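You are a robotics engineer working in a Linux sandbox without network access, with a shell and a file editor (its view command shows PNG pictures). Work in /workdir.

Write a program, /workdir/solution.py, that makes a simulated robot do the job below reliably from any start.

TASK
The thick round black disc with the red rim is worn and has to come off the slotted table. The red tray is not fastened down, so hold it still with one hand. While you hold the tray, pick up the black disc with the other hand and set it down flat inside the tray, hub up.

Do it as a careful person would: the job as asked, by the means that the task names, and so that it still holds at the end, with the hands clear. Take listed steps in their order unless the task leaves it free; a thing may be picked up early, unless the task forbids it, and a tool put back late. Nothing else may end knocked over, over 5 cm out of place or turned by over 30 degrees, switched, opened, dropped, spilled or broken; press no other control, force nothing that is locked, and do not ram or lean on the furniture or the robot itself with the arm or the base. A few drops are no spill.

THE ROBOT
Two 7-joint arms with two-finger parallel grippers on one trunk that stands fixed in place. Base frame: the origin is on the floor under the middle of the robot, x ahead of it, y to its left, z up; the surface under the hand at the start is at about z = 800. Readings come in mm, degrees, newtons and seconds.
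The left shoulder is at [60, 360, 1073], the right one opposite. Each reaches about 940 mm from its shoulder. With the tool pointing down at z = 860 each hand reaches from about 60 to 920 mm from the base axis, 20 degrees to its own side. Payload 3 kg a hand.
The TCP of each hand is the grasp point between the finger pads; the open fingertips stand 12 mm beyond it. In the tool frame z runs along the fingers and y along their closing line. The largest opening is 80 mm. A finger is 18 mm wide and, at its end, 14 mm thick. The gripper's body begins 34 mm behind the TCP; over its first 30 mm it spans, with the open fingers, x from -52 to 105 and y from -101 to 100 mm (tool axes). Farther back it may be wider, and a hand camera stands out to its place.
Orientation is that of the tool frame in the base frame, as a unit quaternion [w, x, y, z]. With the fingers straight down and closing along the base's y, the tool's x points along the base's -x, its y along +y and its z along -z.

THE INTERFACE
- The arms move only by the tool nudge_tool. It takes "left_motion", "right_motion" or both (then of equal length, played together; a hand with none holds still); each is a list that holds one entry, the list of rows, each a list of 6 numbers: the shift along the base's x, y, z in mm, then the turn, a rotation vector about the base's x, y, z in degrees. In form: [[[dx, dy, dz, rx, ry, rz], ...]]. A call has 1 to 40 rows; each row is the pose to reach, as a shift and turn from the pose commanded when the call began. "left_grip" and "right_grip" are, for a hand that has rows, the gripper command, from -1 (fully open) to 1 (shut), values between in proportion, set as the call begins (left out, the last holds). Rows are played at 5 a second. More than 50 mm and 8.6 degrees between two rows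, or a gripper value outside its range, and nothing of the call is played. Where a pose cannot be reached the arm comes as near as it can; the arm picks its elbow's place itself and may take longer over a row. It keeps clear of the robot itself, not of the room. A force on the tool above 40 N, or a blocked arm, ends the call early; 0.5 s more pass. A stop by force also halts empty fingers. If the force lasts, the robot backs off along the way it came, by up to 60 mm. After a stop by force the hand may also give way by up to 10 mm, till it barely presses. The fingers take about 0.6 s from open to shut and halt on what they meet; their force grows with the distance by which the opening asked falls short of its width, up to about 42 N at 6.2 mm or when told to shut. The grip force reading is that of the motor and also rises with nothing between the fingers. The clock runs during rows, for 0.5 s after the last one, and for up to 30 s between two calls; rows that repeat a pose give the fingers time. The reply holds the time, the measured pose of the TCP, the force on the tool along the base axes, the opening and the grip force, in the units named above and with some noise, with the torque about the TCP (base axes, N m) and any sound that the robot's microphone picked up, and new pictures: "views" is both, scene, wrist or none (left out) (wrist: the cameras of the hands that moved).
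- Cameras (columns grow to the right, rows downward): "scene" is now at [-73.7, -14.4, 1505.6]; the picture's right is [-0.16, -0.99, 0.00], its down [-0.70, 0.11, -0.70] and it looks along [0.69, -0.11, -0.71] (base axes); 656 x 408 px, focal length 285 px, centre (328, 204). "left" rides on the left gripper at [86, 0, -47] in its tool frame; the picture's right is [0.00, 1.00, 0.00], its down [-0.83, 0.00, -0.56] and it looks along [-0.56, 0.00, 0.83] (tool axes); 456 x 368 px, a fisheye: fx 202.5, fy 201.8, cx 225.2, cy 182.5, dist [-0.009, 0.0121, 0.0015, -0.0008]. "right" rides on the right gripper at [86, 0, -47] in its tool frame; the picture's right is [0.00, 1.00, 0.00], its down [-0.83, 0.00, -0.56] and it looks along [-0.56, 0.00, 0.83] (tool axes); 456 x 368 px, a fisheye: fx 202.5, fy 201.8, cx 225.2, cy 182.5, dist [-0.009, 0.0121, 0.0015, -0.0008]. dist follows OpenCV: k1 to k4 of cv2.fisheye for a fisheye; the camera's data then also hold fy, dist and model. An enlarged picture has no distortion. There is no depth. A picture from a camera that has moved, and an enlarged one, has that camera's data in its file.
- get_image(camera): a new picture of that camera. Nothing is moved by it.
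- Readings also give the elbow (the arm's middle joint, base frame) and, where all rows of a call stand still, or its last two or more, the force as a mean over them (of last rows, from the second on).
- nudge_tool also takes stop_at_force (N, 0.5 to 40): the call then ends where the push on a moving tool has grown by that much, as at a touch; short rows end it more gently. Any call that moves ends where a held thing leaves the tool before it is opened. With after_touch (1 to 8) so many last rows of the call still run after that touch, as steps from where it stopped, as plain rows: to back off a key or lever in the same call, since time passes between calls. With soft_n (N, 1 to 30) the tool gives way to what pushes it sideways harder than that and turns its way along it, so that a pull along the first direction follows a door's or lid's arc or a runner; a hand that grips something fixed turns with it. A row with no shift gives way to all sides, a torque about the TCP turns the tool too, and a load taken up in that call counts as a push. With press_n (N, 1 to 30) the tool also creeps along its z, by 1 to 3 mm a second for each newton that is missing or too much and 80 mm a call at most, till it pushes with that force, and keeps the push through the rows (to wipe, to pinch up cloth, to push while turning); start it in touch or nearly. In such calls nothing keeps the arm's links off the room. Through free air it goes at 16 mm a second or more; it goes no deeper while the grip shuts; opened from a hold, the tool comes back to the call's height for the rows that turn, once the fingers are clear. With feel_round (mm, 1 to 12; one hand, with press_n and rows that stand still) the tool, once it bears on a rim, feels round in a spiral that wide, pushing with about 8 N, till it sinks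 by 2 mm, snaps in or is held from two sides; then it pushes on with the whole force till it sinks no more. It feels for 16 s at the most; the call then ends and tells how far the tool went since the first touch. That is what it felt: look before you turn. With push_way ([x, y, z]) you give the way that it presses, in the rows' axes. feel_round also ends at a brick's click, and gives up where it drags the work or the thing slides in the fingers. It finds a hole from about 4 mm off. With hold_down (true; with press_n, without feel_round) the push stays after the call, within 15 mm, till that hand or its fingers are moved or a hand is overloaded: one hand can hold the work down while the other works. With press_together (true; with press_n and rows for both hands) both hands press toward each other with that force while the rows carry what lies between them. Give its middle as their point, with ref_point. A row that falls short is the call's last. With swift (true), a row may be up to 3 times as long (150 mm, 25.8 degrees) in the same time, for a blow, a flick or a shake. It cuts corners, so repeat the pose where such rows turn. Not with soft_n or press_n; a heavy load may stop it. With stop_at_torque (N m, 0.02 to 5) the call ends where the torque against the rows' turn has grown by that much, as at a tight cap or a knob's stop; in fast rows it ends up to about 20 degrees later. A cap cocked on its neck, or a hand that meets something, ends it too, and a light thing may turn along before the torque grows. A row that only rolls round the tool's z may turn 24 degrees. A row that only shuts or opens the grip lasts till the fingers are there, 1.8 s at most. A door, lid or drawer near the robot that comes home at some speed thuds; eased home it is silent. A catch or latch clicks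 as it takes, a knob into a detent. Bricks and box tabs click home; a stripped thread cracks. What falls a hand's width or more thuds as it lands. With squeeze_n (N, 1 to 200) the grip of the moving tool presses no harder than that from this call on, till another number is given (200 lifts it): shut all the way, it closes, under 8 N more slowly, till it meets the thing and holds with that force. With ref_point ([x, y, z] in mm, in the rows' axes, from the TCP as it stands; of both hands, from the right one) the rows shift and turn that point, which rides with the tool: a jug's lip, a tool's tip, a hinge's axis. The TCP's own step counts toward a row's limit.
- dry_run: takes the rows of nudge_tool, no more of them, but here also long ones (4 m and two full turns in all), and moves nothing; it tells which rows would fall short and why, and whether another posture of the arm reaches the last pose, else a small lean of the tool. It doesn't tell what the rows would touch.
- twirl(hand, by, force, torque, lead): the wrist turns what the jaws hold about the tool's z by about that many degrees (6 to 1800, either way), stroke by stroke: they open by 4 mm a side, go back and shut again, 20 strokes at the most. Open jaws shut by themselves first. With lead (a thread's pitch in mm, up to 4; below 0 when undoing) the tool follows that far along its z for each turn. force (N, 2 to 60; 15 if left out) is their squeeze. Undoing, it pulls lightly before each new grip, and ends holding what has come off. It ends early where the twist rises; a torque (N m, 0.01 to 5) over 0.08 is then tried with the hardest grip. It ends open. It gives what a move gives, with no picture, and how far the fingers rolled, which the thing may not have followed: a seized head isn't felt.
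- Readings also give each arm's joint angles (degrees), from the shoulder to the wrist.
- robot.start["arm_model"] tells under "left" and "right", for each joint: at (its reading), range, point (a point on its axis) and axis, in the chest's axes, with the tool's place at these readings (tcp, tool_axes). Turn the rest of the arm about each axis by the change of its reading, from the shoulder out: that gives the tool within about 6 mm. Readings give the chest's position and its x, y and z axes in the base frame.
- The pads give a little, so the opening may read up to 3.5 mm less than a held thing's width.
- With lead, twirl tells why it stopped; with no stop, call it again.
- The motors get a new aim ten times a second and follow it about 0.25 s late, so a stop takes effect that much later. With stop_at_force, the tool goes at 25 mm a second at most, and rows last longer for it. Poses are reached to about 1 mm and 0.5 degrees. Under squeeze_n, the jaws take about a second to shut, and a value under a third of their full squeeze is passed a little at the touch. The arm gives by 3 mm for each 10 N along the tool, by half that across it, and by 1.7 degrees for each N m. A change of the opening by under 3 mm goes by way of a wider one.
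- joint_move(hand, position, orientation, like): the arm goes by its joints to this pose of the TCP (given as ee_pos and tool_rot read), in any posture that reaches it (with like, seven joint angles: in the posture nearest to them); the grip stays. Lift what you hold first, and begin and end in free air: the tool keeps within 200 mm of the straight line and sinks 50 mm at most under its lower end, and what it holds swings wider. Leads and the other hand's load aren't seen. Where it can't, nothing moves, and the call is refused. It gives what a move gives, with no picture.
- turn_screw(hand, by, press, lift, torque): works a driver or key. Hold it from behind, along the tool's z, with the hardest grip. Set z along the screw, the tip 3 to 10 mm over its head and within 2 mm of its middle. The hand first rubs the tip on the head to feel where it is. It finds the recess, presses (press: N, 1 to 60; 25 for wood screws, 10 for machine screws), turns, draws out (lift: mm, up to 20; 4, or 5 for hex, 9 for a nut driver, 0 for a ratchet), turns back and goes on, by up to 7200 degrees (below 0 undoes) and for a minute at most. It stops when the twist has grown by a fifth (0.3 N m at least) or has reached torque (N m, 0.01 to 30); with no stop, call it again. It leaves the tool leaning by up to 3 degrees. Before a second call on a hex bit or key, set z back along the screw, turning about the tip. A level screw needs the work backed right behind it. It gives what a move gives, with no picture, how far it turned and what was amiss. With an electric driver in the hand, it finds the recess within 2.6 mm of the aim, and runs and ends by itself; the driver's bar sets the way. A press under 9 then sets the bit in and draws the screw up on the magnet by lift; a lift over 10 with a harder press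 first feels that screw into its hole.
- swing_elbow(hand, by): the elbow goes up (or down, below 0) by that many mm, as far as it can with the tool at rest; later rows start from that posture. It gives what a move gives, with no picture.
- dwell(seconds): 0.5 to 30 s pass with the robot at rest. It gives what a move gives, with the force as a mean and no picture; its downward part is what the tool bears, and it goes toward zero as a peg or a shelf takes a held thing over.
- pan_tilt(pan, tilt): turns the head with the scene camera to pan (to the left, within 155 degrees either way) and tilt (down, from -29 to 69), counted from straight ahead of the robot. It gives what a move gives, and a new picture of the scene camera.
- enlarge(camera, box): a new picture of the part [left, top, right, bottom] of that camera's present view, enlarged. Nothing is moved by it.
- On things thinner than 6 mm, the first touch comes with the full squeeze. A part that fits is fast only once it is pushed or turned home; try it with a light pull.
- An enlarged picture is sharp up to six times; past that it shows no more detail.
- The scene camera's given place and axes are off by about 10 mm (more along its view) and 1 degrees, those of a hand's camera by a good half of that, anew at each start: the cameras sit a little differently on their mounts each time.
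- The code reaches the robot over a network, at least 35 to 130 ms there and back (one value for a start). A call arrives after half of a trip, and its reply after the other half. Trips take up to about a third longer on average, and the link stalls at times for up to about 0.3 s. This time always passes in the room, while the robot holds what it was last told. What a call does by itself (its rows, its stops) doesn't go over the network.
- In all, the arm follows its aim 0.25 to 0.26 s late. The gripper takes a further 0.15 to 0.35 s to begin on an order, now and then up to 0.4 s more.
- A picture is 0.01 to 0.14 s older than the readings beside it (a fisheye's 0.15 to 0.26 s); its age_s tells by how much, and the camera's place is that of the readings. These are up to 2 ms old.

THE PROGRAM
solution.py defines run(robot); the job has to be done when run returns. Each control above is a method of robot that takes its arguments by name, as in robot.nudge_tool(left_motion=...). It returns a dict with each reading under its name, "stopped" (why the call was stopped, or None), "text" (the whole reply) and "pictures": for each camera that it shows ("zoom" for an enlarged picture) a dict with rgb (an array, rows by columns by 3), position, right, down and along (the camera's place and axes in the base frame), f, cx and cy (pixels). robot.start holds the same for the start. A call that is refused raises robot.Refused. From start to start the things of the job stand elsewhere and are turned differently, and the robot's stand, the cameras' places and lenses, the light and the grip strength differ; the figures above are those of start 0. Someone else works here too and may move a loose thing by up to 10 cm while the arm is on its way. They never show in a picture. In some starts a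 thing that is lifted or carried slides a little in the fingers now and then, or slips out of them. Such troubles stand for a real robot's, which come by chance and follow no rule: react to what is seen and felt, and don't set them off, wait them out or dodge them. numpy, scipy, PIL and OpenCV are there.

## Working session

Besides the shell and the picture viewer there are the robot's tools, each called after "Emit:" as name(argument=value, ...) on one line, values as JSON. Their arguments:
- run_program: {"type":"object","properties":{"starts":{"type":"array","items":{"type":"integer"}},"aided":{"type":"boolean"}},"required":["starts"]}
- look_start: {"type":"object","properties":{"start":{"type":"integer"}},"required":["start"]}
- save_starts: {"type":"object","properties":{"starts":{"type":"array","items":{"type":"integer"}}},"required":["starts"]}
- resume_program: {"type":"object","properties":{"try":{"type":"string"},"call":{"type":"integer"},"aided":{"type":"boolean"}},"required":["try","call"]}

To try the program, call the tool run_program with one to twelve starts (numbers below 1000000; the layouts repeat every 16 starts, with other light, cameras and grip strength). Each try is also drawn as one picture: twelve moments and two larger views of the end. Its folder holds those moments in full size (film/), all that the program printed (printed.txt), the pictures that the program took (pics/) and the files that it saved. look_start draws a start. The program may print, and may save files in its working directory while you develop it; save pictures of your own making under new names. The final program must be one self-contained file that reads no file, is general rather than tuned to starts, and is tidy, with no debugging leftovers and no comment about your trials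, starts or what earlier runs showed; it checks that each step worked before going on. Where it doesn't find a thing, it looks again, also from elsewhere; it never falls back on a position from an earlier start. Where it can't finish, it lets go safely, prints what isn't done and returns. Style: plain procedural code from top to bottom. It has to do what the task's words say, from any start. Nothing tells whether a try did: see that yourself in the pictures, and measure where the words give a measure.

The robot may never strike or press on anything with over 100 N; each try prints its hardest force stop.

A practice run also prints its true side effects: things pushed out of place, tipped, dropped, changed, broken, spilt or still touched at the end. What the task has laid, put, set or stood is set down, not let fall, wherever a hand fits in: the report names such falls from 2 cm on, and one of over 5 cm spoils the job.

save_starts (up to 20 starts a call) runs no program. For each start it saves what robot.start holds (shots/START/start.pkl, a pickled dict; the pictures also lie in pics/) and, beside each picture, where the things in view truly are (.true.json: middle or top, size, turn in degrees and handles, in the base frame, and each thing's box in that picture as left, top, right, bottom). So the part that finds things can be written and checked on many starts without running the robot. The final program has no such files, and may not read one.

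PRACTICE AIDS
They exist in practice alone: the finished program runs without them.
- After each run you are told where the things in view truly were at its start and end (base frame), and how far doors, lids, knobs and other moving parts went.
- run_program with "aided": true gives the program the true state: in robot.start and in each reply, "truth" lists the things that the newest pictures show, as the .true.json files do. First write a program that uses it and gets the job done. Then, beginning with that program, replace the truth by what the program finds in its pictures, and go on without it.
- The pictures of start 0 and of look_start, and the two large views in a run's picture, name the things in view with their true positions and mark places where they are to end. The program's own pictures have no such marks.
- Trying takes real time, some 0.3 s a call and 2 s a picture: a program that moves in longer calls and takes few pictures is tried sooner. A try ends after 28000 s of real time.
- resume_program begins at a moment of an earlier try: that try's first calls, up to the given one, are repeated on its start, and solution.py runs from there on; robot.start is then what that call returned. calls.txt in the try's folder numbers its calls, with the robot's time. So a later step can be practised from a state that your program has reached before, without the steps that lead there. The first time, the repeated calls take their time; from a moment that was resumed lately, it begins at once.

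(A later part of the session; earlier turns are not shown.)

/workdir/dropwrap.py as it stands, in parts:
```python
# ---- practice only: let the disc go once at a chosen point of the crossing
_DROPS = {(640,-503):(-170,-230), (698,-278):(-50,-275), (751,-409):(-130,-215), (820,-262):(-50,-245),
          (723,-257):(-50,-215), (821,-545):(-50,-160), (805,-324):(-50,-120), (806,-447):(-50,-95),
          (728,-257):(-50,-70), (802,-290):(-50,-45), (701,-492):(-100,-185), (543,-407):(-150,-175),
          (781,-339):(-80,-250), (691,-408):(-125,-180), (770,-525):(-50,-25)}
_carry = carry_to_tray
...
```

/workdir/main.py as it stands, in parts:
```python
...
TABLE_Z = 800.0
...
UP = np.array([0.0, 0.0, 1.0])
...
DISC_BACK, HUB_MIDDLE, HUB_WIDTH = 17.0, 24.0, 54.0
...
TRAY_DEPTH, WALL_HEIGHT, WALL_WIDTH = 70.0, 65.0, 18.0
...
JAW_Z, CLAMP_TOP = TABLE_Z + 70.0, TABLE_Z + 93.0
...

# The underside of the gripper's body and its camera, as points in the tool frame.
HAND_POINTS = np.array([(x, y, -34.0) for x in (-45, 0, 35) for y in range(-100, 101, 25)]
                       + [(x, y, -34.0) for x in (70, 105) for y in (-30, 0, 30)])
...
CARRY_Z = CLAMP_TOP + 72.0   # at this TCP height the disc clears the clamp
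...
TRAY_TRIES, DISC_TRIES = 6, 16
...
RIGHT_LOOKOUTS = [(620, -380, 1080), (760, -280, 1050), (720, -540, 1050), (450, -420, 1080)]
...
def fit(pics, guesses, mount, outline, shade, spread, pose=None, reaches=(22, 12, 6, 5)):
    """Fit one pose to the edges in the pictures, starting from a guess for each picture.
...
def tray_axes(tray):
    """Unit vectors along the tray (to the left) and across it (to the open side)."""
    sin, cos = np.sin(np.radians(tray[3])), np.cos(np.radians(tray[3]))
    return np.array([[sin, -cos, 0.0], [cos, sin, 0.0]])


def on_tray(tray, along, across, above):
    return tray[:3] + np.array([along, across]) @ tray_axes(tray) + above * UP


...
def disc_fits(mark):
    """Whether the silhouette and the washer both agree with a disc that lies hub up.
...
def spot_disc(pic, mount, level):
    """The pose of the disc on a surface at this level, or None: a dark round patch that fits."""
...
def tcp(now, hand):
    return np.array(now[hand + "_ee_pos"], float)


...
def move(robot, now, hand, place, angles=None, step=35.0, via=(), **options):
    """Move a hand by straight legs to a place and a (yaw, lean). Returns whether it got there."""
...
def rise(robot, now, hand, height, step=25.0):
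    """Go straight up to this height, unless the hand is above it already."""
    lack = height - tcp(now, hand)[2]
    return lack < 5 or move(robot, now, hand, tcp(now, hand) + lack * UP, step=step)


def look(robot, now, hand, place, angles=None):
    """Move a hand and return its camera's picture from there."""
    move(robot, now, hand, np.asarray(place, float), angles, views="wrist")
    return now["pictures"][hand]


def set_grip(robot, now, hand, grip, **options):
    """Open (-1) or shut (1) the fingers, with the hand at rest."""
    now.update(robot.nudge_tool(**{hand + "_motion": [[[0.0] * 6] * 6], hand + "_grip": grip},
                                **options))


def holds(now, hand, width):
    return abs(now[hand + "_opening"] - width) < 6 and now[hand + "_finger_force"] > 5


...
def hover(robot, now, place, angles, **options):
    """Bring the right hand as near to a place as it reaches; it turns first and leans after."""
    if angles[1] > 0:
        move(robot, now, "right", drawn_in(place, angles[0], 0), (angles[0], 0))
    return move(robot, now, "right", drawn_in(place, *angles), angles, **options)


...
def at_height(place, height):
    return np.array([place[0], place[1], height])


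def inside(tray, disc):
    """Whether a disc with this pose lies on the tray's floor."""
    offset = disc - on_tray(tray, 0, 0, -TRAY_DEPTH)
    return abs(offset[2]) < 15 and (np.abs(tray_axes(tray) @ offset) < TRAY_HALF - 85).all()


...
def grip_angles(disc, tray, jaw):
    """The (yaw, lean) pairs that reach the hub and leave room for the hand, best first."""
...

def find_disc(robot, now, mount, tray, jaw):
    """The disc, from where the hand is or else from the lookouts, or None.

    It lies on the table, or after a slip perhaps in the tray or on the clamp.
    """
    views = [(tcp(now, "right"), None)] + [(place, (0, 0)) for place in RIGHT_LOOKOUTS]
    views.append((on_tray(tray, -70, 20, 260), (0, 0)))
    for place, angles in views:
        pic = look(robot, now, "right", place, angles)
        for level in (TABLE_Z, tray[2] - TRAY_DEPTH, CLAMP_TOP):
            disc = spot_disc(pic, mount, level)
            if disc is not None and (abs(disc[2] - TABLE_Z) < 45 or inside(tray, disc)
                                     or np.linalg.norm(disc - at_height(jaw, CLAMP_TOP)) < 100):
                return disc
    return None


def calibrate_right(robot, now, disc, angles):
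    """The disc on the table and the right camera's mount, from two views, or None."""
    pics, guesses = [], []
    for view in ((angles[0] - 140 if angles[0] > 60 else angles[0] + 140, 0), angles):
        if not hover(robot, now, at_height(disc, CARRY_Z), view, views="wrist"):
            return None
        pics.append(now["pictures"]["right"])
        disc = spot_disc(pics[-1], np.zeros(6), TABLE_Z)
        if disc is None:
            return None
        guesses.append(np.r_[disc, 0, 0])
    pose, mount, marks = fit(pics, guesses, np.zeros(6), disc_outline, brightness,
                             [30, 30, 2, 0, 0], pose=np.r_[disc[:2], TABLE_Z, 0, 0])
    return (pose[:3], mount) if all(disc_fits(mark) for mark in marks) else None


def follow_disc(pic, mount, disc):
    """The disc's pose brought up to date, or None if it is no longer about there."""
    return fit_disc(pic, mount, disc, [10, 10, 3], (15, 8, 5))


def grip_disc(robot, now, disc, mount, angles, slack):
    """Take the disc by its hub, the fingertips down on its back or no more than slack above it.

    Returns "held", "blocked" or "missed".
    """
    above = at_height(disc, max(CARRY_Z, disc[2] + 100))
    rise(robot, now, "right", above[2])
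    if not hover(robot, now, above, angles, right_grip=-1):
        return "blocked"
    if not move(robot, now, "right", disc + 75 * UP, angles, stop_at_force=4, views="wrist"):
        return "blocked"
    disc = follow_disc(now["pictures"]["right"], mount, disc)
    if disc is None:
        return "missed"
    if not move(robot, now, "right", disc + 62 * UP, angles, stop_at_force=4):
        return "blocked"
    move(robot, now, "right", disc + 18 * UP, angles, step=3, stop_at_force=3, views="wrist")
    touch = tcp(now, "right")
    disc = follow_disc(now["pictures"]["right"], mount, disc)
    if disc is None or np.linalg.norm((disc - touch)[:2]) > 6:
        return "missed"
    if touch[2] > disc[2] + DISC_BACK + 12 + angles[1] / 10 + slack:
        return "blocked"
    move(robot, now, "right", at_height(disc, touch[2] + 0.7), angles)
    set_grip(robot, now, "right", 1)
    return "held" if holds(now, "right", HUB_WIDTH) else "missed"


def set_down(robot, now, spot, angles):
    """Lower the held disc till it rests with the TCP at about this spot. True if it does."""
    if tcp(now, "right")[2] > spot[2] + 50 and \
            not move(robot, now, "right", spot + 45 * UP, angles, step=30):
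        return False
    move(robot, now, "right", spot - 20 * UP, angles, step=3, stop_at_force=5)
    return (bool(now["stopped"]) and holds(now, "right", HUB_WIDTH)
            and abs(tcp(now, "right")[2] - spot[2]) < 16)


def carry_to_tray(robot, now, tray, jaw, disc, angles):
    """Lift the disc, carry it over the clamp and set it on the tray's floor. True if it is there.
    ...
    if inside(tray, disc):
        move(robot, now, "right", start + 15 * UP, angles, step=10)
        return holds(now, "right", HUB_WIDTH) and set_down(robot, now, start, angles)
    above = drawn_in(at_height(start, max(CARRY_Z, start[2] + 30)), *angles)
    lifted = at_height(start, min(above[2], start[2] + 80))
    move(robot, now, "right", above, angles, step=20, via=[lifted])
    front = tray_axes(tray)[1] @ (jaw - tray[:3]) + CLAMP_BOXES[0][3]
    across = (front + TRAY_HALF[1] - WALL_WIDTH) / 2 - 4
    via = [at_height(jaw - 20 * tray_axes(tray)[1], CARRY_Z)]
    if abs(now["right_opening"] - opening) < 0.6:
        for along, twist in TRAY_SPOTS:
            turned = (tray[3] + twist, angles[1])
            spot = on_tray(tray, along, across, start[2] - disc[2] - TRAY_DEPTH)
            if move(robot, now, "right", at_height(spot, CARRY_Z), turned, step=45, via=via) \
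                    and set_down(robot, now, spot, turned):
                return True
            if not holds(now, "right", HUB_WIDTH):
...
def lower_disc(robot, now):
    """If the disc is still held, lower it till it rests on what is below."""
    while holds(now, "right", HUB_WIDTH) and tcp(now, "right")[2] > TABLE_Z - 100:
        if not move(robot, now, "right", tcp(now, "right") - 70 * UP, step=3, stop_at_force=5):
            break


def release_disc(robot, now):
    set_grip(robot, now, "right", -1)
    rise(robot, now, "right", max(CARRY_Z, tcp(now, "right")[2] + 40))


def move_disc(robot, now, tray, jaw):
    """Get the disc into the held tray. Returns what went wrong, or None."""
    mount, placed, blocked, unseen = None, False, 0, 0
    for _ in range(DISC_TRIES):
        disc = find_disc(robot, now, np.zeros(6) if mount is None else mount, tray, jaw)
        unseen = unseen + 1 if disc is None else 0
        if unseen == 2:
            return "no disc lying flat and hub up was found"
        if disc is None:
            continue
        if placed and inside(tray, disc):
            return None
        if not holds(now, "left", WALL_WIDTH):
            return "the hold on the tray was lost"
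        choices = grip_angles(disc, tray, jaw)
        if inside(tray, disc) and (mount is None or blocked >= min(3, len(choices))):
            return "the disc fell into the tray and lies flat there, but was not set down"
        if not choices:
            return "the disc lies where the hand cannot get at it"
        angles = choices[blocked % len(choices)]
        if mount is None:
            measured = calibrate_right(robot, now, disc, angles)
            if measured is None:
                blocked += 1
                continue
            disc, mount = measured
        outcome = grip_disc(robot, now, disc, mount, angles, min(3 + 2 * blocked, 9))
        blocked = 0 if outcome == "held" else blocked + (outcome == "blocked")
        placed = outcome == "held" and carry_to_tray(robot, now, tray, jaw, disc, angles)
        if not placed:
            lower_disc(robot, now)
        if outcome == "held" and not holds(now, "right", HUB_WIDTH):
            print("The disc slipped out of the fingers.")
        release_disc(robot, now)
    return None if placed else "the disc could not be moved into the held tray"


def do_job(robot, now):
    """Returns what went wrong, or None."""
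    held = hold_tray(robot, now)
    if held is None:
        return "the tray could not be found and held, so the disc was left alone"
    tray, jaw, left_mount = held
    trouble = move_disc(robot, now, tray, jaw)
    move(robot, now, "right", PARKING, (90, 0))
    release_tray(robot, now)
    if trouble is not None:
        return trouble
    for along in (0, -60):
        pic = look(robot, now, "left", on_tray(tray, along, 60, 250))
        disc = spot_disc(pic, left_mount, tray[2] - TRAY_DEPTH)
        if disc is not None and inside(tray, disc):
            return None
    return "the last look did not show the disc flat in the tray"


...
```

View /workdir/v_dbg.png

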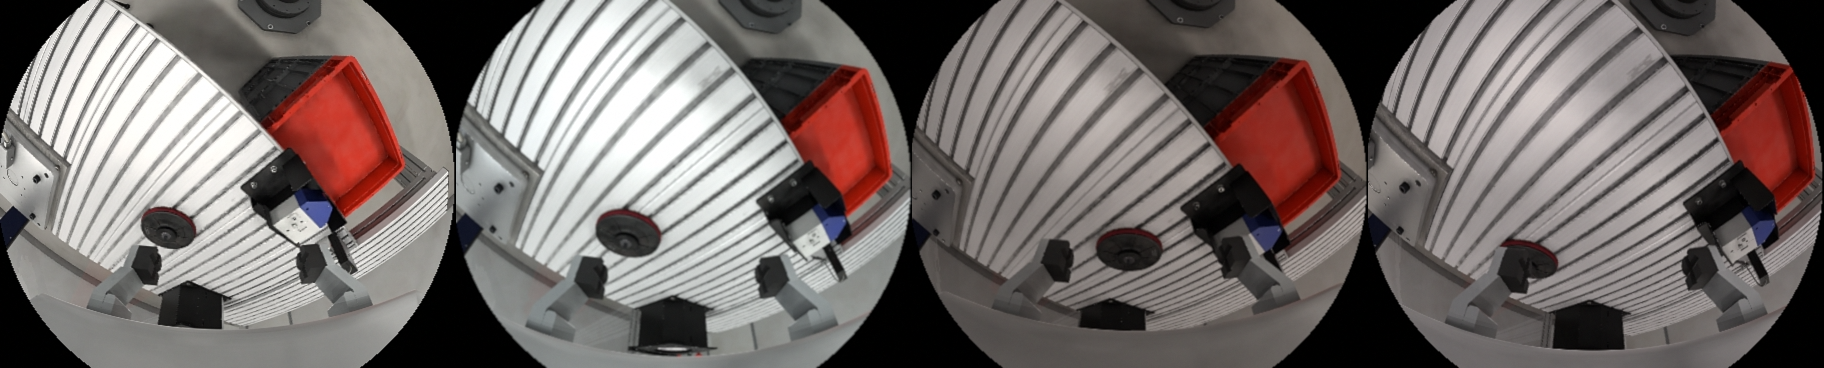

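```bash
cd /workdir && python3 - <<'E'
s=open('main.py').read()
a=s.index('def find_disc('); b=s.index('def calibrate_right(')
s=s[:a]+'''def clamp_middle(tray, jaw):
    return jaw - 20 * tray_axes(tray)[1]


def supported(disc, tray, jaw):
    """Whether a disc with this pose lies on the table, in the tray or on top of the clamp."""
    on_clamp = np.linalg.norm((disc - clamp_middle(tray, jaw))[:2]) < 105
    return inside(tray, disc) or abs(disc[2] - (CLAMP_TOP if on_clamp else TABLE_Z)) < 40


def find_disc(robot, now, mount, tray, jaw):
    """The disc, from where the hand is or else from the lookouts, or None."""
    views = [(tcp(now, "right"), None)] + [(place, (0, 0)) for place in RIGHT_LOOKOUTS]
    views += [(at_height(jaw, CLAMP_TOP + 140), (tray[3], 0)), (on_tray(tray, -70, 20, 260), (0, 0))]
    for place, angles in views:
        pic = look(robot, now, "right", place, angles)
        for level in (TABLE_Z, tray[2] - TRAY_DEPTH, CLAMP_TOP):
            disc = spot_disc(pic, mount, level)
            if disc is not None and supported(disc, tray, jaw):
                return disc
    return None


'''+s[b:]
s=s.replace("via = [at_height(jaw - 20 * tray_axes(tray)[1], CARRY_Z)]","via = [at_height(clamp_middle(tray, jaw), CARRY_Z)]")
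a=s.index('def grip_disc('); b=s.index('def set_down(')
s=s[:a]+'''def grip_disc(robot, now, disc, mount, angles, slack):
    """Take the disc by its hub, the fingertips on its back or no more than slack above it.

    Returns the pose of the held disc, or None.
    """
    above = at_height(disc, max(CARRY_Z, disc[2] + 100))
    rise(robot, now, "right", above[2])
    if not (hover(robot, now, above, angles, right_grip=-1)
            and move(robot, now, "right", disc + 75 * UP, angles, stop_at_force=4, views="wrist")):
        return None
    disc = follow_disc(now["pictures"]["right"], mount, disc)
    if disc is None or not move(robot, now, "right", disc + 62 * UP, angles, stop_at_force=4):
        return None
    move(robot, now, "right", disc + 18 * UP, angles, step=3, stop_at_force=3, views="wrist")
    touch = tcp(now, "right")
    disc = follow_disc(now["pictures"]["right"], mount, disc)
    if disc is None or np.linalg.norm((disc - touch)[:2]) > 6:
        return None
    if touch[2] > disc[2] + DISC_BACK + FINGERTIP + angles[1] / 10 + slack:
        return None
    move(robot, now, "right", at_height(disc, touch[2] + 0.7), angles)
    set_grip(robot, now, "right", 1)
    return disc if holds(now, "right", HUB_WIDTH) else None


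'''+s[b:]
s=s.replace('''# The underside of the gripper's body and its camera, as points in the tool frame.
''','''# How far the fingers reach beyond the TCP; points under the gripper's body and camera (tool frame).
FINGERTIP = 12.0
''')
a=s.index('def move_disc('); b=s.index('def do_job(')
s=s[:a]+'''def move_disc(robot, now, tray, jaw):
    """Get the disc into the held tray. Returns what went wrong, or None."""
    mount, placed, failed, unseen = np.zeros(6), False, 0, 0
    for _ in range(DISC_TRIES):
        disc = find_disc(robot, now, mount, tray, jaw)
        unseen = unseen + 1 if disc is None else 0
        if unseen == 2:
            return "no disc lying flat and hub up was found"
        if disc is None:
            continue
        if placed and inside(tray, disc):
            return None
        if not holds(now, "left", WALL_WIDTH):
            return "the hold on the tray was lost"
        choices = grip_angles(disc, tray, jaw)
        if inside(tray, disc) and failed >= min(4, 2 * len(choices)):
            return "the disc fell into the tray; it lies flat there, but was not set down"
        if not choices:
            return "the disc lies where the hand cannot get at it"
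        angles = choices[failed % len(choices)]
        if not mount.any():
            disc, mount = calibrate_right(robot, now, disc, angles)
        if disc is not None:
            disc = grip_disc(robot, now, disc, mount, angles, min(3 + 2 * failed, 9))
        failed = failed + 1 if disc is None else 0
        placed = disc is not None and carry_to_tray(robot, now, tray, jaw, disc, angles)
        if not placed:
            lower_disc(robot, now)
        if disc is not None and not holds(now, "right", HUB_WIDTH):
            print("The disc slipped out of the fingers.")
        release_disc(robot, now)
    return None if placed else "the disc could not be moved into the held tray"


'''+s[b:]
a=s.index('def calibrate_right('); b=s.index('def follow_disc(')
s=s[:a]+'''def calibrate_right(robot, now, disc, angles):
    """The disc's pose on the table and the right camera's mount, from two views.

    If they do not agree, the pose is None and the mount zero.
    """
    pics, guesses = [], []
    for view in ((angles[0] - 140 if angles[0] > 60 else angles[0] + 140, 0), angles):
        if not hover(robot, now, at_height(disc, CARRY_Z), view, views="wrist"):
            return None, np.zeros(6)
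        pics.append(now["pictures"]["right"])
        disc = spot_disc(pics[-1], np.zeros(6), TABLE_Z)
        if disc is None:
            return None, np.zeros(6)
        guesses.append(np.r_[disc, 0, 0])
    pose, mount, marks = fit(pics, guesses, np.zeros(6), disc_outline, brightness,
                             [30, 30, 2, 0, 0], pose=np.r_[disc[:2], TABLE_Z, 0, 0])
    return (pose[:3], mount) if all(disc_fits(mark) for mark in marks) else (None, np.zeros(6))


'''+s[b:]
open('main.py','w').write(s)
E
python3 -c "import main"; sed -i 's/(820,-262):(-50,-245)/(820,-262):(-20,-190)/; s/(806,-447):(-50,-95)/(806,-447):(-95,-130)/; s/(802,-290):(-50,-45)/(802,-290):(-40,-10)/; s/(770,-525):(-50,-25)/(770,-525):(-90,30)/' dropwrap.py; cat main.py devwrap.py dropwrap.py > solution.py
```

```text
(no output)
```

Emit:
run_program(starts=[4,5,6,10,19,7,9,14], aided=true)

```text
start 4: the program ran to its end; ended at 116 s after 47 calls; force stops 0; side effects: none; picture: runs/013_start4/film.png
truly, at the start (base frame, mm): red tray middle [614.0, 87.0, 717.0], turned 137.0 degrees; round black disc middle [723.0, -257.0, 821.0], turned -29.0 degrees; red tray top [614.0, 87.0, 684.0], turned 137.0 degrees; blue clamp jaw middle [679.0, -43.0, 867.0], slid to 0.0 (shut 0.0, open 5.0); worn sanding disc middle [723.0, -257.0, 800.0], turned 16.0 degrees
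truly, at the end (base frame, mm): red tray middle [615.0, 89.0, 717.0], turned 137.0 degrees; round black disc middle [570.0, 57.0, 705.0], turned 15.0 degrees; red tray top [615.0, 89.0, 684.0], turned 137.0 degrees; blue clamp jaw middle [679.0, -43.0, 867.0], slid to 0.0 (shut 0.0, open 5.0); grey stacking crate middle [615.0, 87.0, 570.0], turned 137.0 degrees
truly, parts that move: blue clamp jaw slides from 0 (shut) to 5 (open) mm: 0 at the start, 0 to 0 on the way, 0 at the end
DROP at (-50, -215) -> [([-49.0, -216.0], 914.0, 5)]
The disc slipped out of the fingers.
Done: the disc lies in the tray, hub up.

start 5: the program ran to its end; ended at 123 s after 48 calls; force stops 0; side effects: none; picture: runs/013_start5/film.png
truly, at the start (base frame, mm): red tray middle [578.0, 52.0, 717.0], turned 137.0 degrees; round black disc middle [821.0, -545.0, 821.0], turned -1.0 degrees; red tray top [578.0, 52.0, 684.0], turned 137.0 degrees; blue clamp jaw middle [644.0, -78.0, 867.0], slid to 0.0 (shut 0.0, open 5.0); worn sanding disc middle [821.0, -545.0, 800.0], turned 44.0 degrees
truly, at the end (base frame, mm): red tray middle [578.0, 51.0, 717.0], turned 137.0 degrees; round black disc middle [534.0, 19.0, 705.0], turned 49.0 degrees; red tray top [578.0, 51.0, 684.0], turned 137.0 degrees; blue clamp jaw middle [644.0, -78.0, 867.0], slid to 0.0 (shut 0.0, open 5.0); grey stacking crate middle [579.0, 51.0, 570.0], turned 137.0 degrees
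truly, parts that move: blue clamp jaw slides from 0 (shut) to 5 (open) mm: 0 at the start, 0 to 0 on the way, 0 at the end; magazine lid turns from 0 (shut) to 97 (open) degrees: -0 at the start, -0 to -0 on the way, -0 at the end
DROP at (-50, -160) -> [([-50.0, -158.0], 914.0, 3)]
The disc slipped out of the fingers.
Done: the disc lies in the tray, hub up.

start 6: the program ran to its end; ended at 115 s after 47 calls; force stops 0; side effects: none; picture: runs/013_start6/film.png
truly, at the start (base frame, mm): red tray middle [578.0, 52.0, 717.0], turned 137.0 degrees; round black disc middle [805.0, -324.0, 821.0], turned -115.0 degrees; red tray top [578.0, 52.0, 684.0], turned 137.0 degrees; blue clamp jaw middle [644.0, -78.0, 867.0], slid to 0.0 (shut 0.0, open 5.0)
truly, at the end (base frame, mm): red tray middle [579.0, 53.0, 717.0], turned 137.0 degrees; round black disc middle [538.0, 22.0, 705.0], turned -72.0 degrees; red tray top [579.0, 53.0, 684.0], turned 137.0 degrees; blue clamp jaw middle [644.0, -78.0, 867.0], slid to 0.0 (shut 0.0, open 5.0); grey stacking crate middle [579.0, 52.0, 570.0], turned 137.0 degrees
truly, parts that move: blue clamp jaw slides from 0 (shut) to 5 (open) mm: 0 at the start, 0 to 0 on the way, 0 at the end; magazine lid turns from 0 (shut) to 97 (open) degrees: -0 at the start, -0 to -0 on the way, -0 at the end
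DROP at (-50, -120) -> [([-50.0, -122.0], 910.0, 2)]
The disc slipped out of the fingers.
Done: the disc lies in the tray, hub up.

start 10: the program ran to its end; ended at 101 s after 39 calls; force stops 0; side effects: none; picture: runs/013_start10/film.png
truly, at the start (base frame, mm): red tray middle [614.0, 16.0, 717.0], turned 137.0 degrees; round black disc middle [701.0, -492.0, 821.0], turned -129.0 degrees; red tray top [614.0, 16.0, 684.0], turned 137.0 degrees; blue clamp jaw middle [679.0, -113.0, 867.0], slid to 0.0 (shut 0.0, open 5.0); worn sanding disc middle [701.0, -492.0, 800.0], turned -84.0 degrees
truly, at the end (base frame, mm): red tray middle [615.0, 18.0, 717.0], turned 137.0 degrees; round black disc middle [574.0, -13.0, 705.0], turned -105.0 degrees; red tray top [615.0, 18.0, 684.0], turned 137.0 degrees; blue clamp jaw middle [679.0, -113.0, 867.0], slid to 0.0 (shut 0.0, open 5.0); grey stacking crate middle [615.0, 17.0, 570.0], turned 137.0 degrees
truly, parts that move: blue clamp jaw slides from 0 (shut) to 5 (open) mm: 0 at the start, 0 to 0 on the way, 0 at the end
DROP at (-100, -185) -> [([-95.0, -182.0], 916.0, 6)]
The disc slipped out of the fingers.
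Done: the disc lies in the tray, hub up.

start 19: the program ran to its end; ended at 140 s after 57 calls; force stops 0; side effects: none; picture: runs/013_start19/film.png
truly, at the start (base frame, mm): red tray middle [614.0, 16.0, 717.0], turned 137.0 degrees; round black disc middle [820.0, -262.0, 821.0], turned -30.0 degrees; red tray top [614.0, 16.0, 684.0], turned 137.0 degrees; blue clamp jaw middle [679.0, -113.0, 867.0], slid to 0.0 (shut 0.0, open 5.0)
truly, at the end (base frame, mm): red tray middle [614.0, 17.0, 717.0], turned 137.0 degrees; round black disc middle [572.0, -14.0, 705.0], turned 13.0 degrees; red tray top [614.0, 17.0, 684.0], turned 137.0 degrees; blue clamp jaw middle [679.0, -113.0, 867.0], slid to 0.0 (shut 0.0, open 5.0); grey stacking crate middle [614.0, 16.0, 570.0], turned 137.0 degrees
truly, parts that move: blue clamp jaw slides from 0 (shut) to 5 (open) mm: 0 at the start, 0 to 0 on the way, 0 at the end; magazine lid turns from 0 (shut) to 97 (open) degrees: -0 at the start, -0 to -0 on the way, -0 at the end
The disc slipped out of the fingers.
DROP at (-20, -190) -> [([-18.0, -194.0], 913.0, 5)]
The disc slipped out of the fingers.
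Done: the disc lies in the tray, hub up.

start 7: the program ran to its end; ended at 104 s after 40 calls; force stops 0; side effects: none; picture: runs/013_start7/film.png
truly, at the start (base frame, mm): red tray middle [614.0, 16.0, 717.0], turned 137.0 degrees; round black disc middle [806.0, -447.0, 821.0], turned -32.0 degrees; red tray top [614.0, 16.0, 684.0], turned 137.0 degrees; blue clamp jaw middle [679.0, -113.0, 867.0], slid to 0.0 (shut 0.0, open 5.0); worn sanding disc middle [806.0, -447.0, 800.0], turned 13.0 degrees
truly, at the end (base frame, mm): red tray middle [613.0, 17.0, 717.0], turned 137.0 degrees; round black disc middle [570.0, -13.0, 705.0], turned -10.0 degrees; red tray top [613.0, 17.0, 684.0], turned 137.0 degrees; blue clamp jaw middle [679.0, -113.0, 867.0], slid to 0.0 (shut 0.0, open 5.0); grey stacking crate middle [614.0, 16.0, 570.0], turned 137.0 degrees
truly, parts that move: blue clamp jaw slides from 0 (shut) to 5 (open) mm: 0 at the start, 0 to 0 on the way, 0 at the end; magazine lid turns from 0 (shut) to 97 (open) degrees: -0 at the start, -0 to -0 on the way, -0 at the end
DROP at (-95, -130) -> [([-95.0, -130.0], 912.0, 3)]
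The disc slipped out of the fingers.
Done: the disc lies in the tray, hub up.

start 9: the program ran to its end; ended at 108 s after 37 calls; force stops 0; side effects: none; picture: runs/013_start9/film.png
truly, at the start (base frame, mm): red tray middle [614.0, 87.0, 717.0], turned 137.0 degrees; round black disc middle [802.0, -290.0, 821.0], turned 156.0 degrees; red tray top [614.0, 87.0, 684.0], turned 137.0 degrees; blue clamp jaw middle [679.0, -43.0, 867.0], slid to 0.0 (shut 0.0, open 5.0); worn sanding disc middle [802.0, -290.0, 800.0], turned -159.0 degrees
truly, at the end (base frame, mm): red tray middle [615.0, 89.0, 717.0], turned 137.0 degrees; round black disc middle [594.0, 50.0, 705.0], turned 156.0 degrees; red tray top [615.0, 89.0, 684.0], turned 137.0 degrees; blue clamp jaw middle [679.0, -43.0, 867.0], slid to 0.0 (shut 0.0, open 5.0); grey stacking crate middle [614.0, 87.0, 570.0], turned 137.0 degrees
truly, parts that move: blue clamp jaw slides from 0 (shut) to 5 (open) mm: 0 at the start, 0 to 0 on the way, 0 at the end; magazine lid turns from 0 (shut) to 97 (open) degrees: -0 at the start, -0 to -0 on the way, -0 at the end
DROP at (-40, -10) -> [([-43.0, -8.0], 705.0, 0)]
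The disc slipped out of the fingers.
Done: the disc lies in the tray, hub up.

start 14: the program ran to its end; ended at 108 s after 38 calls; force stops 0; side effects: none; picture: runs/013_start14/film.png
truly, at the start (base frame, mm): red tray middle [614.0, 16.0, 717.0], turned 137.0 degrees; round black disc middle [770.0, -525.0, 821.0], turned 6.0 degrees; red tray top [614.0, 16.0, 684.0], turned 137.0 degrees; blue clamp jaw middle [679.0, -113.0, 867.0], slid to 0.0 (shut 0.0, open 5.0); worn sanding disc middle [770.0, -525.0, 800.0], turned 51.0 degrees
truly, at the end (base frame, mm): red tray middle [613.0, 16.0, 717.0], turned 137.0 degrees; round black disc middle [530.0, -28.0, 705.0], turned 6.0 degrees; red tray top [613.0, 16.0, 684.0], turned 137.0 degrees; blue clamp jaw middle [679.0, -113.0, 867.0], slid to 0.0 (shut 0.0, open 5.0); grey stacking crate middle [614.0, 16.0, 570.0], turned 137.0 degrees
truly, parts that move: blue clamp jaw slides from 0 (shut) to 5 (open) mm: 0 at the start, 0 to 0 on the way, 0 at the end
DROP at (-90, 30) -> [([-90.0, 32.0], 705.0, 0)]
The disc slipped out of the fingers.
Done: the disc lies in the tray, hub up.
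```

```bash
cd /workdir && for k in 4 6; do echo "## $k"; awk '/^2[2-9] |^3[0-9] /{p=1} p' runs/013_start$k/log.txt | grep -v "fit disc" | cut -c1-190 | head -28; done; awk '/^2[2-9] /{p=1} p' runs/013_start14/log.txt | grep -v "fit disc" | cut -c1-190 | head -16
```

```text
## 4
22 57.4 right [738.8, -94.1, 1003.2] F [0.04, 0.21, -0.14] op 80.0 0.1 [([739.0, -94.0, 914.0], 5)] 
== find_disc [737.7 -95.9 891.3]
== grip_angles [[159.58981696099295, 0.0], [137.08981696099295, 0.0], [182.08981696099295, 0.0], [114.58981696099295, 0.0]]
23 61.0 right [737.6, -95.4, 992.1] F [0.14, 0.21, -0.06] op 80.0 0.1 [([739.0, -94.0, 914.0], 5)] 
24 63.1 right [737.7, -95.4, 966.9] F [0.02, 0.07, 0.05] op 80.0 0.1 [([739.0, -94.0, 914.0], 5)] 
25 64.7 right [736.6, -95.8, 954.3] F [0.2, -0.06, 0.14] op 80.0 0.1 [([739.0, -94.0, 914.0], 5)] 
26 67.7 right [737.3, -95.7, 927.1] F [0.0, -0.7, 1.0] op 80.0 0.1 [([739.0, -93.0, 914.0], 5)] ['stopped in row 12 (right hand): the force on the tool changed by as much as was asked; the c
== grip_disc None
27 69.6 right [737.4, -95.7, 927.3] F [-0.01, 0.22, 0.48] op 80.0 0.0 [([739.0, -93.0, 914.0], 5)] 
28 71.0 right [737.5, -96.2, 966.7] F [0.19, 0.28, 0.33] op 80.0 0.1 [([739.0, -93.0, 914.0], 5)] 
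29 72.2 right [737.5, -96.2, 966.7] F [0.22, -0.16, 0.01] op 80.0 0.0 [([739.0, -93.0, 914.0], 5)] 
== find_disc [737.1 -96.6 892.4]
== grip_angles [[159.58981696099295, 0.0], [137.08981696099295, 0.0], [182.08981696099295, 0.0], [114.58981696099295, 0.0]]
30 75.3 right [736.9, -96.8, 991.8] F [-0.4, -0.1, 0.17] op 80.0 0.1 [([739.0, -93.0, 914.0], 5)] 
31 77.1 right [737.0, -96.0, 992.8] F [-0.07, -0.12, -0.15] op 80.0 0.1 [([739.0, -93.0, 914.0], 5)] 
32 79.1 right [736.0, -97.2, 967.1] F [0.21, 0.17, 0.05] op 80.0 0.1 [([739.0, -93.0, 914.0], 5)] 
33 80.7 right [736.3, -96.1, 953.8] F [0.24, 0.09, -0.18] op 80.0 0.0 [([739.0, -93.0, 914.0], 5)] 
34 83.6 right [737.3, -95.9, 927.0] F [0.8, 0.4, 2.0] op 79.9 0.1 [([739.0, -93.0, 914.0], 5)] ['stopped in row 11 (right hand): the force on the tool changed by as much as was asked; the co
35 84.9 right [737.3, -95.0, 927.1] F [0.22, 0.01, 0.67] op 80.0 0.1 [([739.0, -93.0, 914.0], 5)] 
36 87.2 right [738.2, -95.1, 927.2] F [0.16, -0.01, 0.11] op 52.7 25.2 [([738.0, -95.0, 914.0], 5)] 
== grip_disc [737.5 -95.2 893.6]
37 88.7 right [736.8, -95.2, 966.4] F [-0.26, 0.01, -1.04] op 52.7 24.8 [([737.0, -95.0, 953.0], 5)] 
38 91.1 right [570.8, 57.9, 962.7] F [-0.19, 0.4, -1.22] op 52.7 25.0 [([571.0, 58.0, 949.0], 6)] 
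39 93.5 right [571.6, 61.1, 763.0] F [0.02, 0.17, -2.02] op 52.7 24.6 [([571.0, 61.0, 750.0], 5)] 
40 97.4 right [571.0, 58.1, 722.6] F [-0.2, 0.0, -2.3] op 52.7 25.0 [([571.0, 58.0, 710.0], 3)] ['stopped in row 16 (right hand): the force on the tool changed by as much as was asked; the c
== set_down True
== carry_to_tray True
41 99.4 right [571.1, 58.1, 722.6] F [-0.15, -0.07, -0.11] op 80.1 0.1 [([571.0, 57.0, 705.0], 0)] 
## 6
22 57.7 right [633.2, -65.8, 1003.0] F [0.34, -0.2, 0.02] op 79.3 0.0 [([635.0, -67.0, 910.0], 2)] 
== find_disc [634.3 -67.  889.6]
== grip_angles [[159.7005716904183, 0.0], [137.2005716904183, 0.0], [182.2005716904183, 0.0], [114.70057169041829, 0.0]]
23 60.6 right [634.7, -67.0, 989.5] F [-0.03, -0.02, -0.21] op 79.3 0.0 [([635.0, -67.0, 910.0], 2)] 
24 62.6 right [634.1, -67.1, 964.9] F [0.1, -0.09, -0.24] op 79.3 0.0 [([635.0, -67.0, 910.0], 2)] 
25 64.1 right [633.9, -67.2, 952.3] F [0.21, -0.09, -0.03] op 79.3 0.1 [([635.0, -67.0, 910.0], 2)] 
26 67.4 right [633.8, -66.5, 918.7] F [0.4, 0.6, -0.3] op 79.3 0.6 [([635.0, -67.0, 910.0], 2)] ['stopped in row 13 (right hand): the force on the tool changed by as much as was asked; the c
== grip_disc None
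27 69.3 right [633.7, -66.5, 918.8] F [-0.07, -0.11, 0.43] op 79.3 0.0 [([635.0, -67.0, 910.0], 2)] 
28 70.6 right [633.7, -66.3, 965.2] F [0.14, 0.1, 0.08] op 79.3 0.0 [([635.0, -67.0, 910.0], 2)] 
29 71.8 right [633.5, -66.4, 965.2] F [0.03, 0.29, 0.01] op 79.3 0.0 [([635.0, -67.0, 910.0], 2)] 
== find_disc [634.1 -67.1 890.1]
== grip_angles [[159.7005716904183, 0.0], [137.2005716904183, 0.0], [182.2005716904183, 0.0], [114.70057169041829, 0.0]]
30 74.4 right [633.6, -66.9, 990.1] F [-0.12, -0.2, 0.35] op 79.3 0.1 [([635.0, -67.0, 910.0], 2)] 
31 76.2 right [635.0, -66.7, 990.1] F [0.1, 0.18, 0.06] op 79.3 0.0 [([635.0, -67.0, 910.0], 2)] 
32 78.2 right [634.3, -67.0, 964.4] F [0.28, 0.21, -0.09] op 79.3 0.1 [([635.0, -67.0, 910.0], 2)] 
33 79.6 right [632.9, -68.1, 954.2] F [0.01, 0.24, -0.04] op 79.3 0.0 [([635.0, -67.0, 910.0], 2)] 
34 82.9 right [633.2, -68.6, 919.1] F [0.9, -0.1, 0.9] op 79.3 0.1 [([635.0, -67.0, 911.0], 2)] ['stopped in row 14 (right hand): the force on the tool changed by as much as was asked; the c
35 84.1 right [633.9, -67.5, 919.1] F [-0.24, -0.19, 0.96] op 79.3 0.3 [([636.0, -66.0, 910.0], 2)] 
36 86.3 right [633.8, -67.4, 919.6] F [0.05, 0.05, 0.43] op 53.3 29.2 [([634.0, -68.0, 910.0], 2)] 
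== grip_disc [633.7 -67.2 890.2]
37 87.8 right [634.3, -67.1, 964.7] F [-0.15, 0.09, -0.85] op 53.3 29.2 [([635.0, -68.0, 955.0], 2)] 
38 90.1 right [536.0, 21.7, 965.2] F [-0.17, 0.56, -1.59] op 53.3 29.8 [([537.0, 22.0, 956.0], 2)] 
39 92.5 right [537.8, 20.6, 757.5] F [0.11, -0.27, -1.9] op 53.6 30.1 [([538.0, 21.0, 748.0], 2)] 
40 96.3 right [537.1, 22.2, 715.4] F [-0.1, 0.3, 0.3] op 53.6 29.7 [([538.0, 23.0, 706.0], 1)] ['stopped in row 16 (right hand): the force on the tool changed by as much as was asked; the co
== set_down True
== carry_to_tray True
41 98.6 right [537.1, 22.2, 715.4] F [-0.04, 0.02, 0.06] op 79.7 0.1 [([538.0, 22.0, 705.0], 0)] 
22 61.9 right [530.3, -28.4, 1005.8] F [-0.26, 0.09, 0.47] op 79.3 0.1 [([529.0, -28.0, 705.0], 0)] 
23 63.1 right [530.3, -28.4, 1005.6] F [0.13, 0.15, 0.04] op 79.3 0.1 [([529.0, -28.0, 705.0], 0)] 
== find_disc [530.8 -26.5 684.2]
== grip_angles [[227.0644327305614, 0.0], [92.0644327305614, 0.0], [2.064432730561407, 0.0]]
24 66.7 right [530.9, -27.1, 964.8] F [-0.24, 0.11, 0.14] op 79.3 0.1 [([529.0, -28.0, 705.0], 0)] 
25 75.9 right [530.3, -26.1, 759.1] F [0.03, -0.17, 0.03] op 79.3 0.1 [([529.0, -28.0, 705.0], 0)] 
26 77.4 right [530.7, -27.6, 747.0] F [0.24, 0.18, 0.06] op 79.3 0.0 [([529.0, -28.0, 705.0], 0)] 
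27 80.8 right [530.9, -26.8, 713.2] F [0.1, 0.1, 0.9] op 79.3 0.0 [([529.0, -28.0, 705.0], 0)] ['stopped in row 14 (right hand): the force on the tool changed by as much as was asked; the co
28 82.0 right [530.9, -27.0, 713.6] F [-0.27, -0.24, -0.29] op 79.3 0.0 [([529.0, -28.0, 705.0], 0)] 
29 84.1 right [531.0, -26.9, 713.6] F [0.04, -0.08, 0.14] op 53.5 31.9 [([530.0, -28.0, 705.0], 0)] 
== grip_disc [531.  -26.9 685.8]
30 85.5 right [531.0, -27.9, 728.4] F [-0.24, -0.07, -1.32] op 53.5 31.8 [([530.0, -29.0, 720.0], 1)] 
31 87.5 right [531.3, -26.6, 713.4] F [-0.3, -0.2, 0.3] op 53.5 32.1 [([530.0, -28.0, 705.0], 0)] ['stopped in row 7 (right hand): the force on the tool changed by as much as was asked; the 
== set_down True
== carry_to_tray True
32 89.7 right [531.3, -26.6, 713.4] F [-0.13, 0.08, 0.09] op 79.7 0.0 [([530.0, -28.0, 705.0], 0)] 
```

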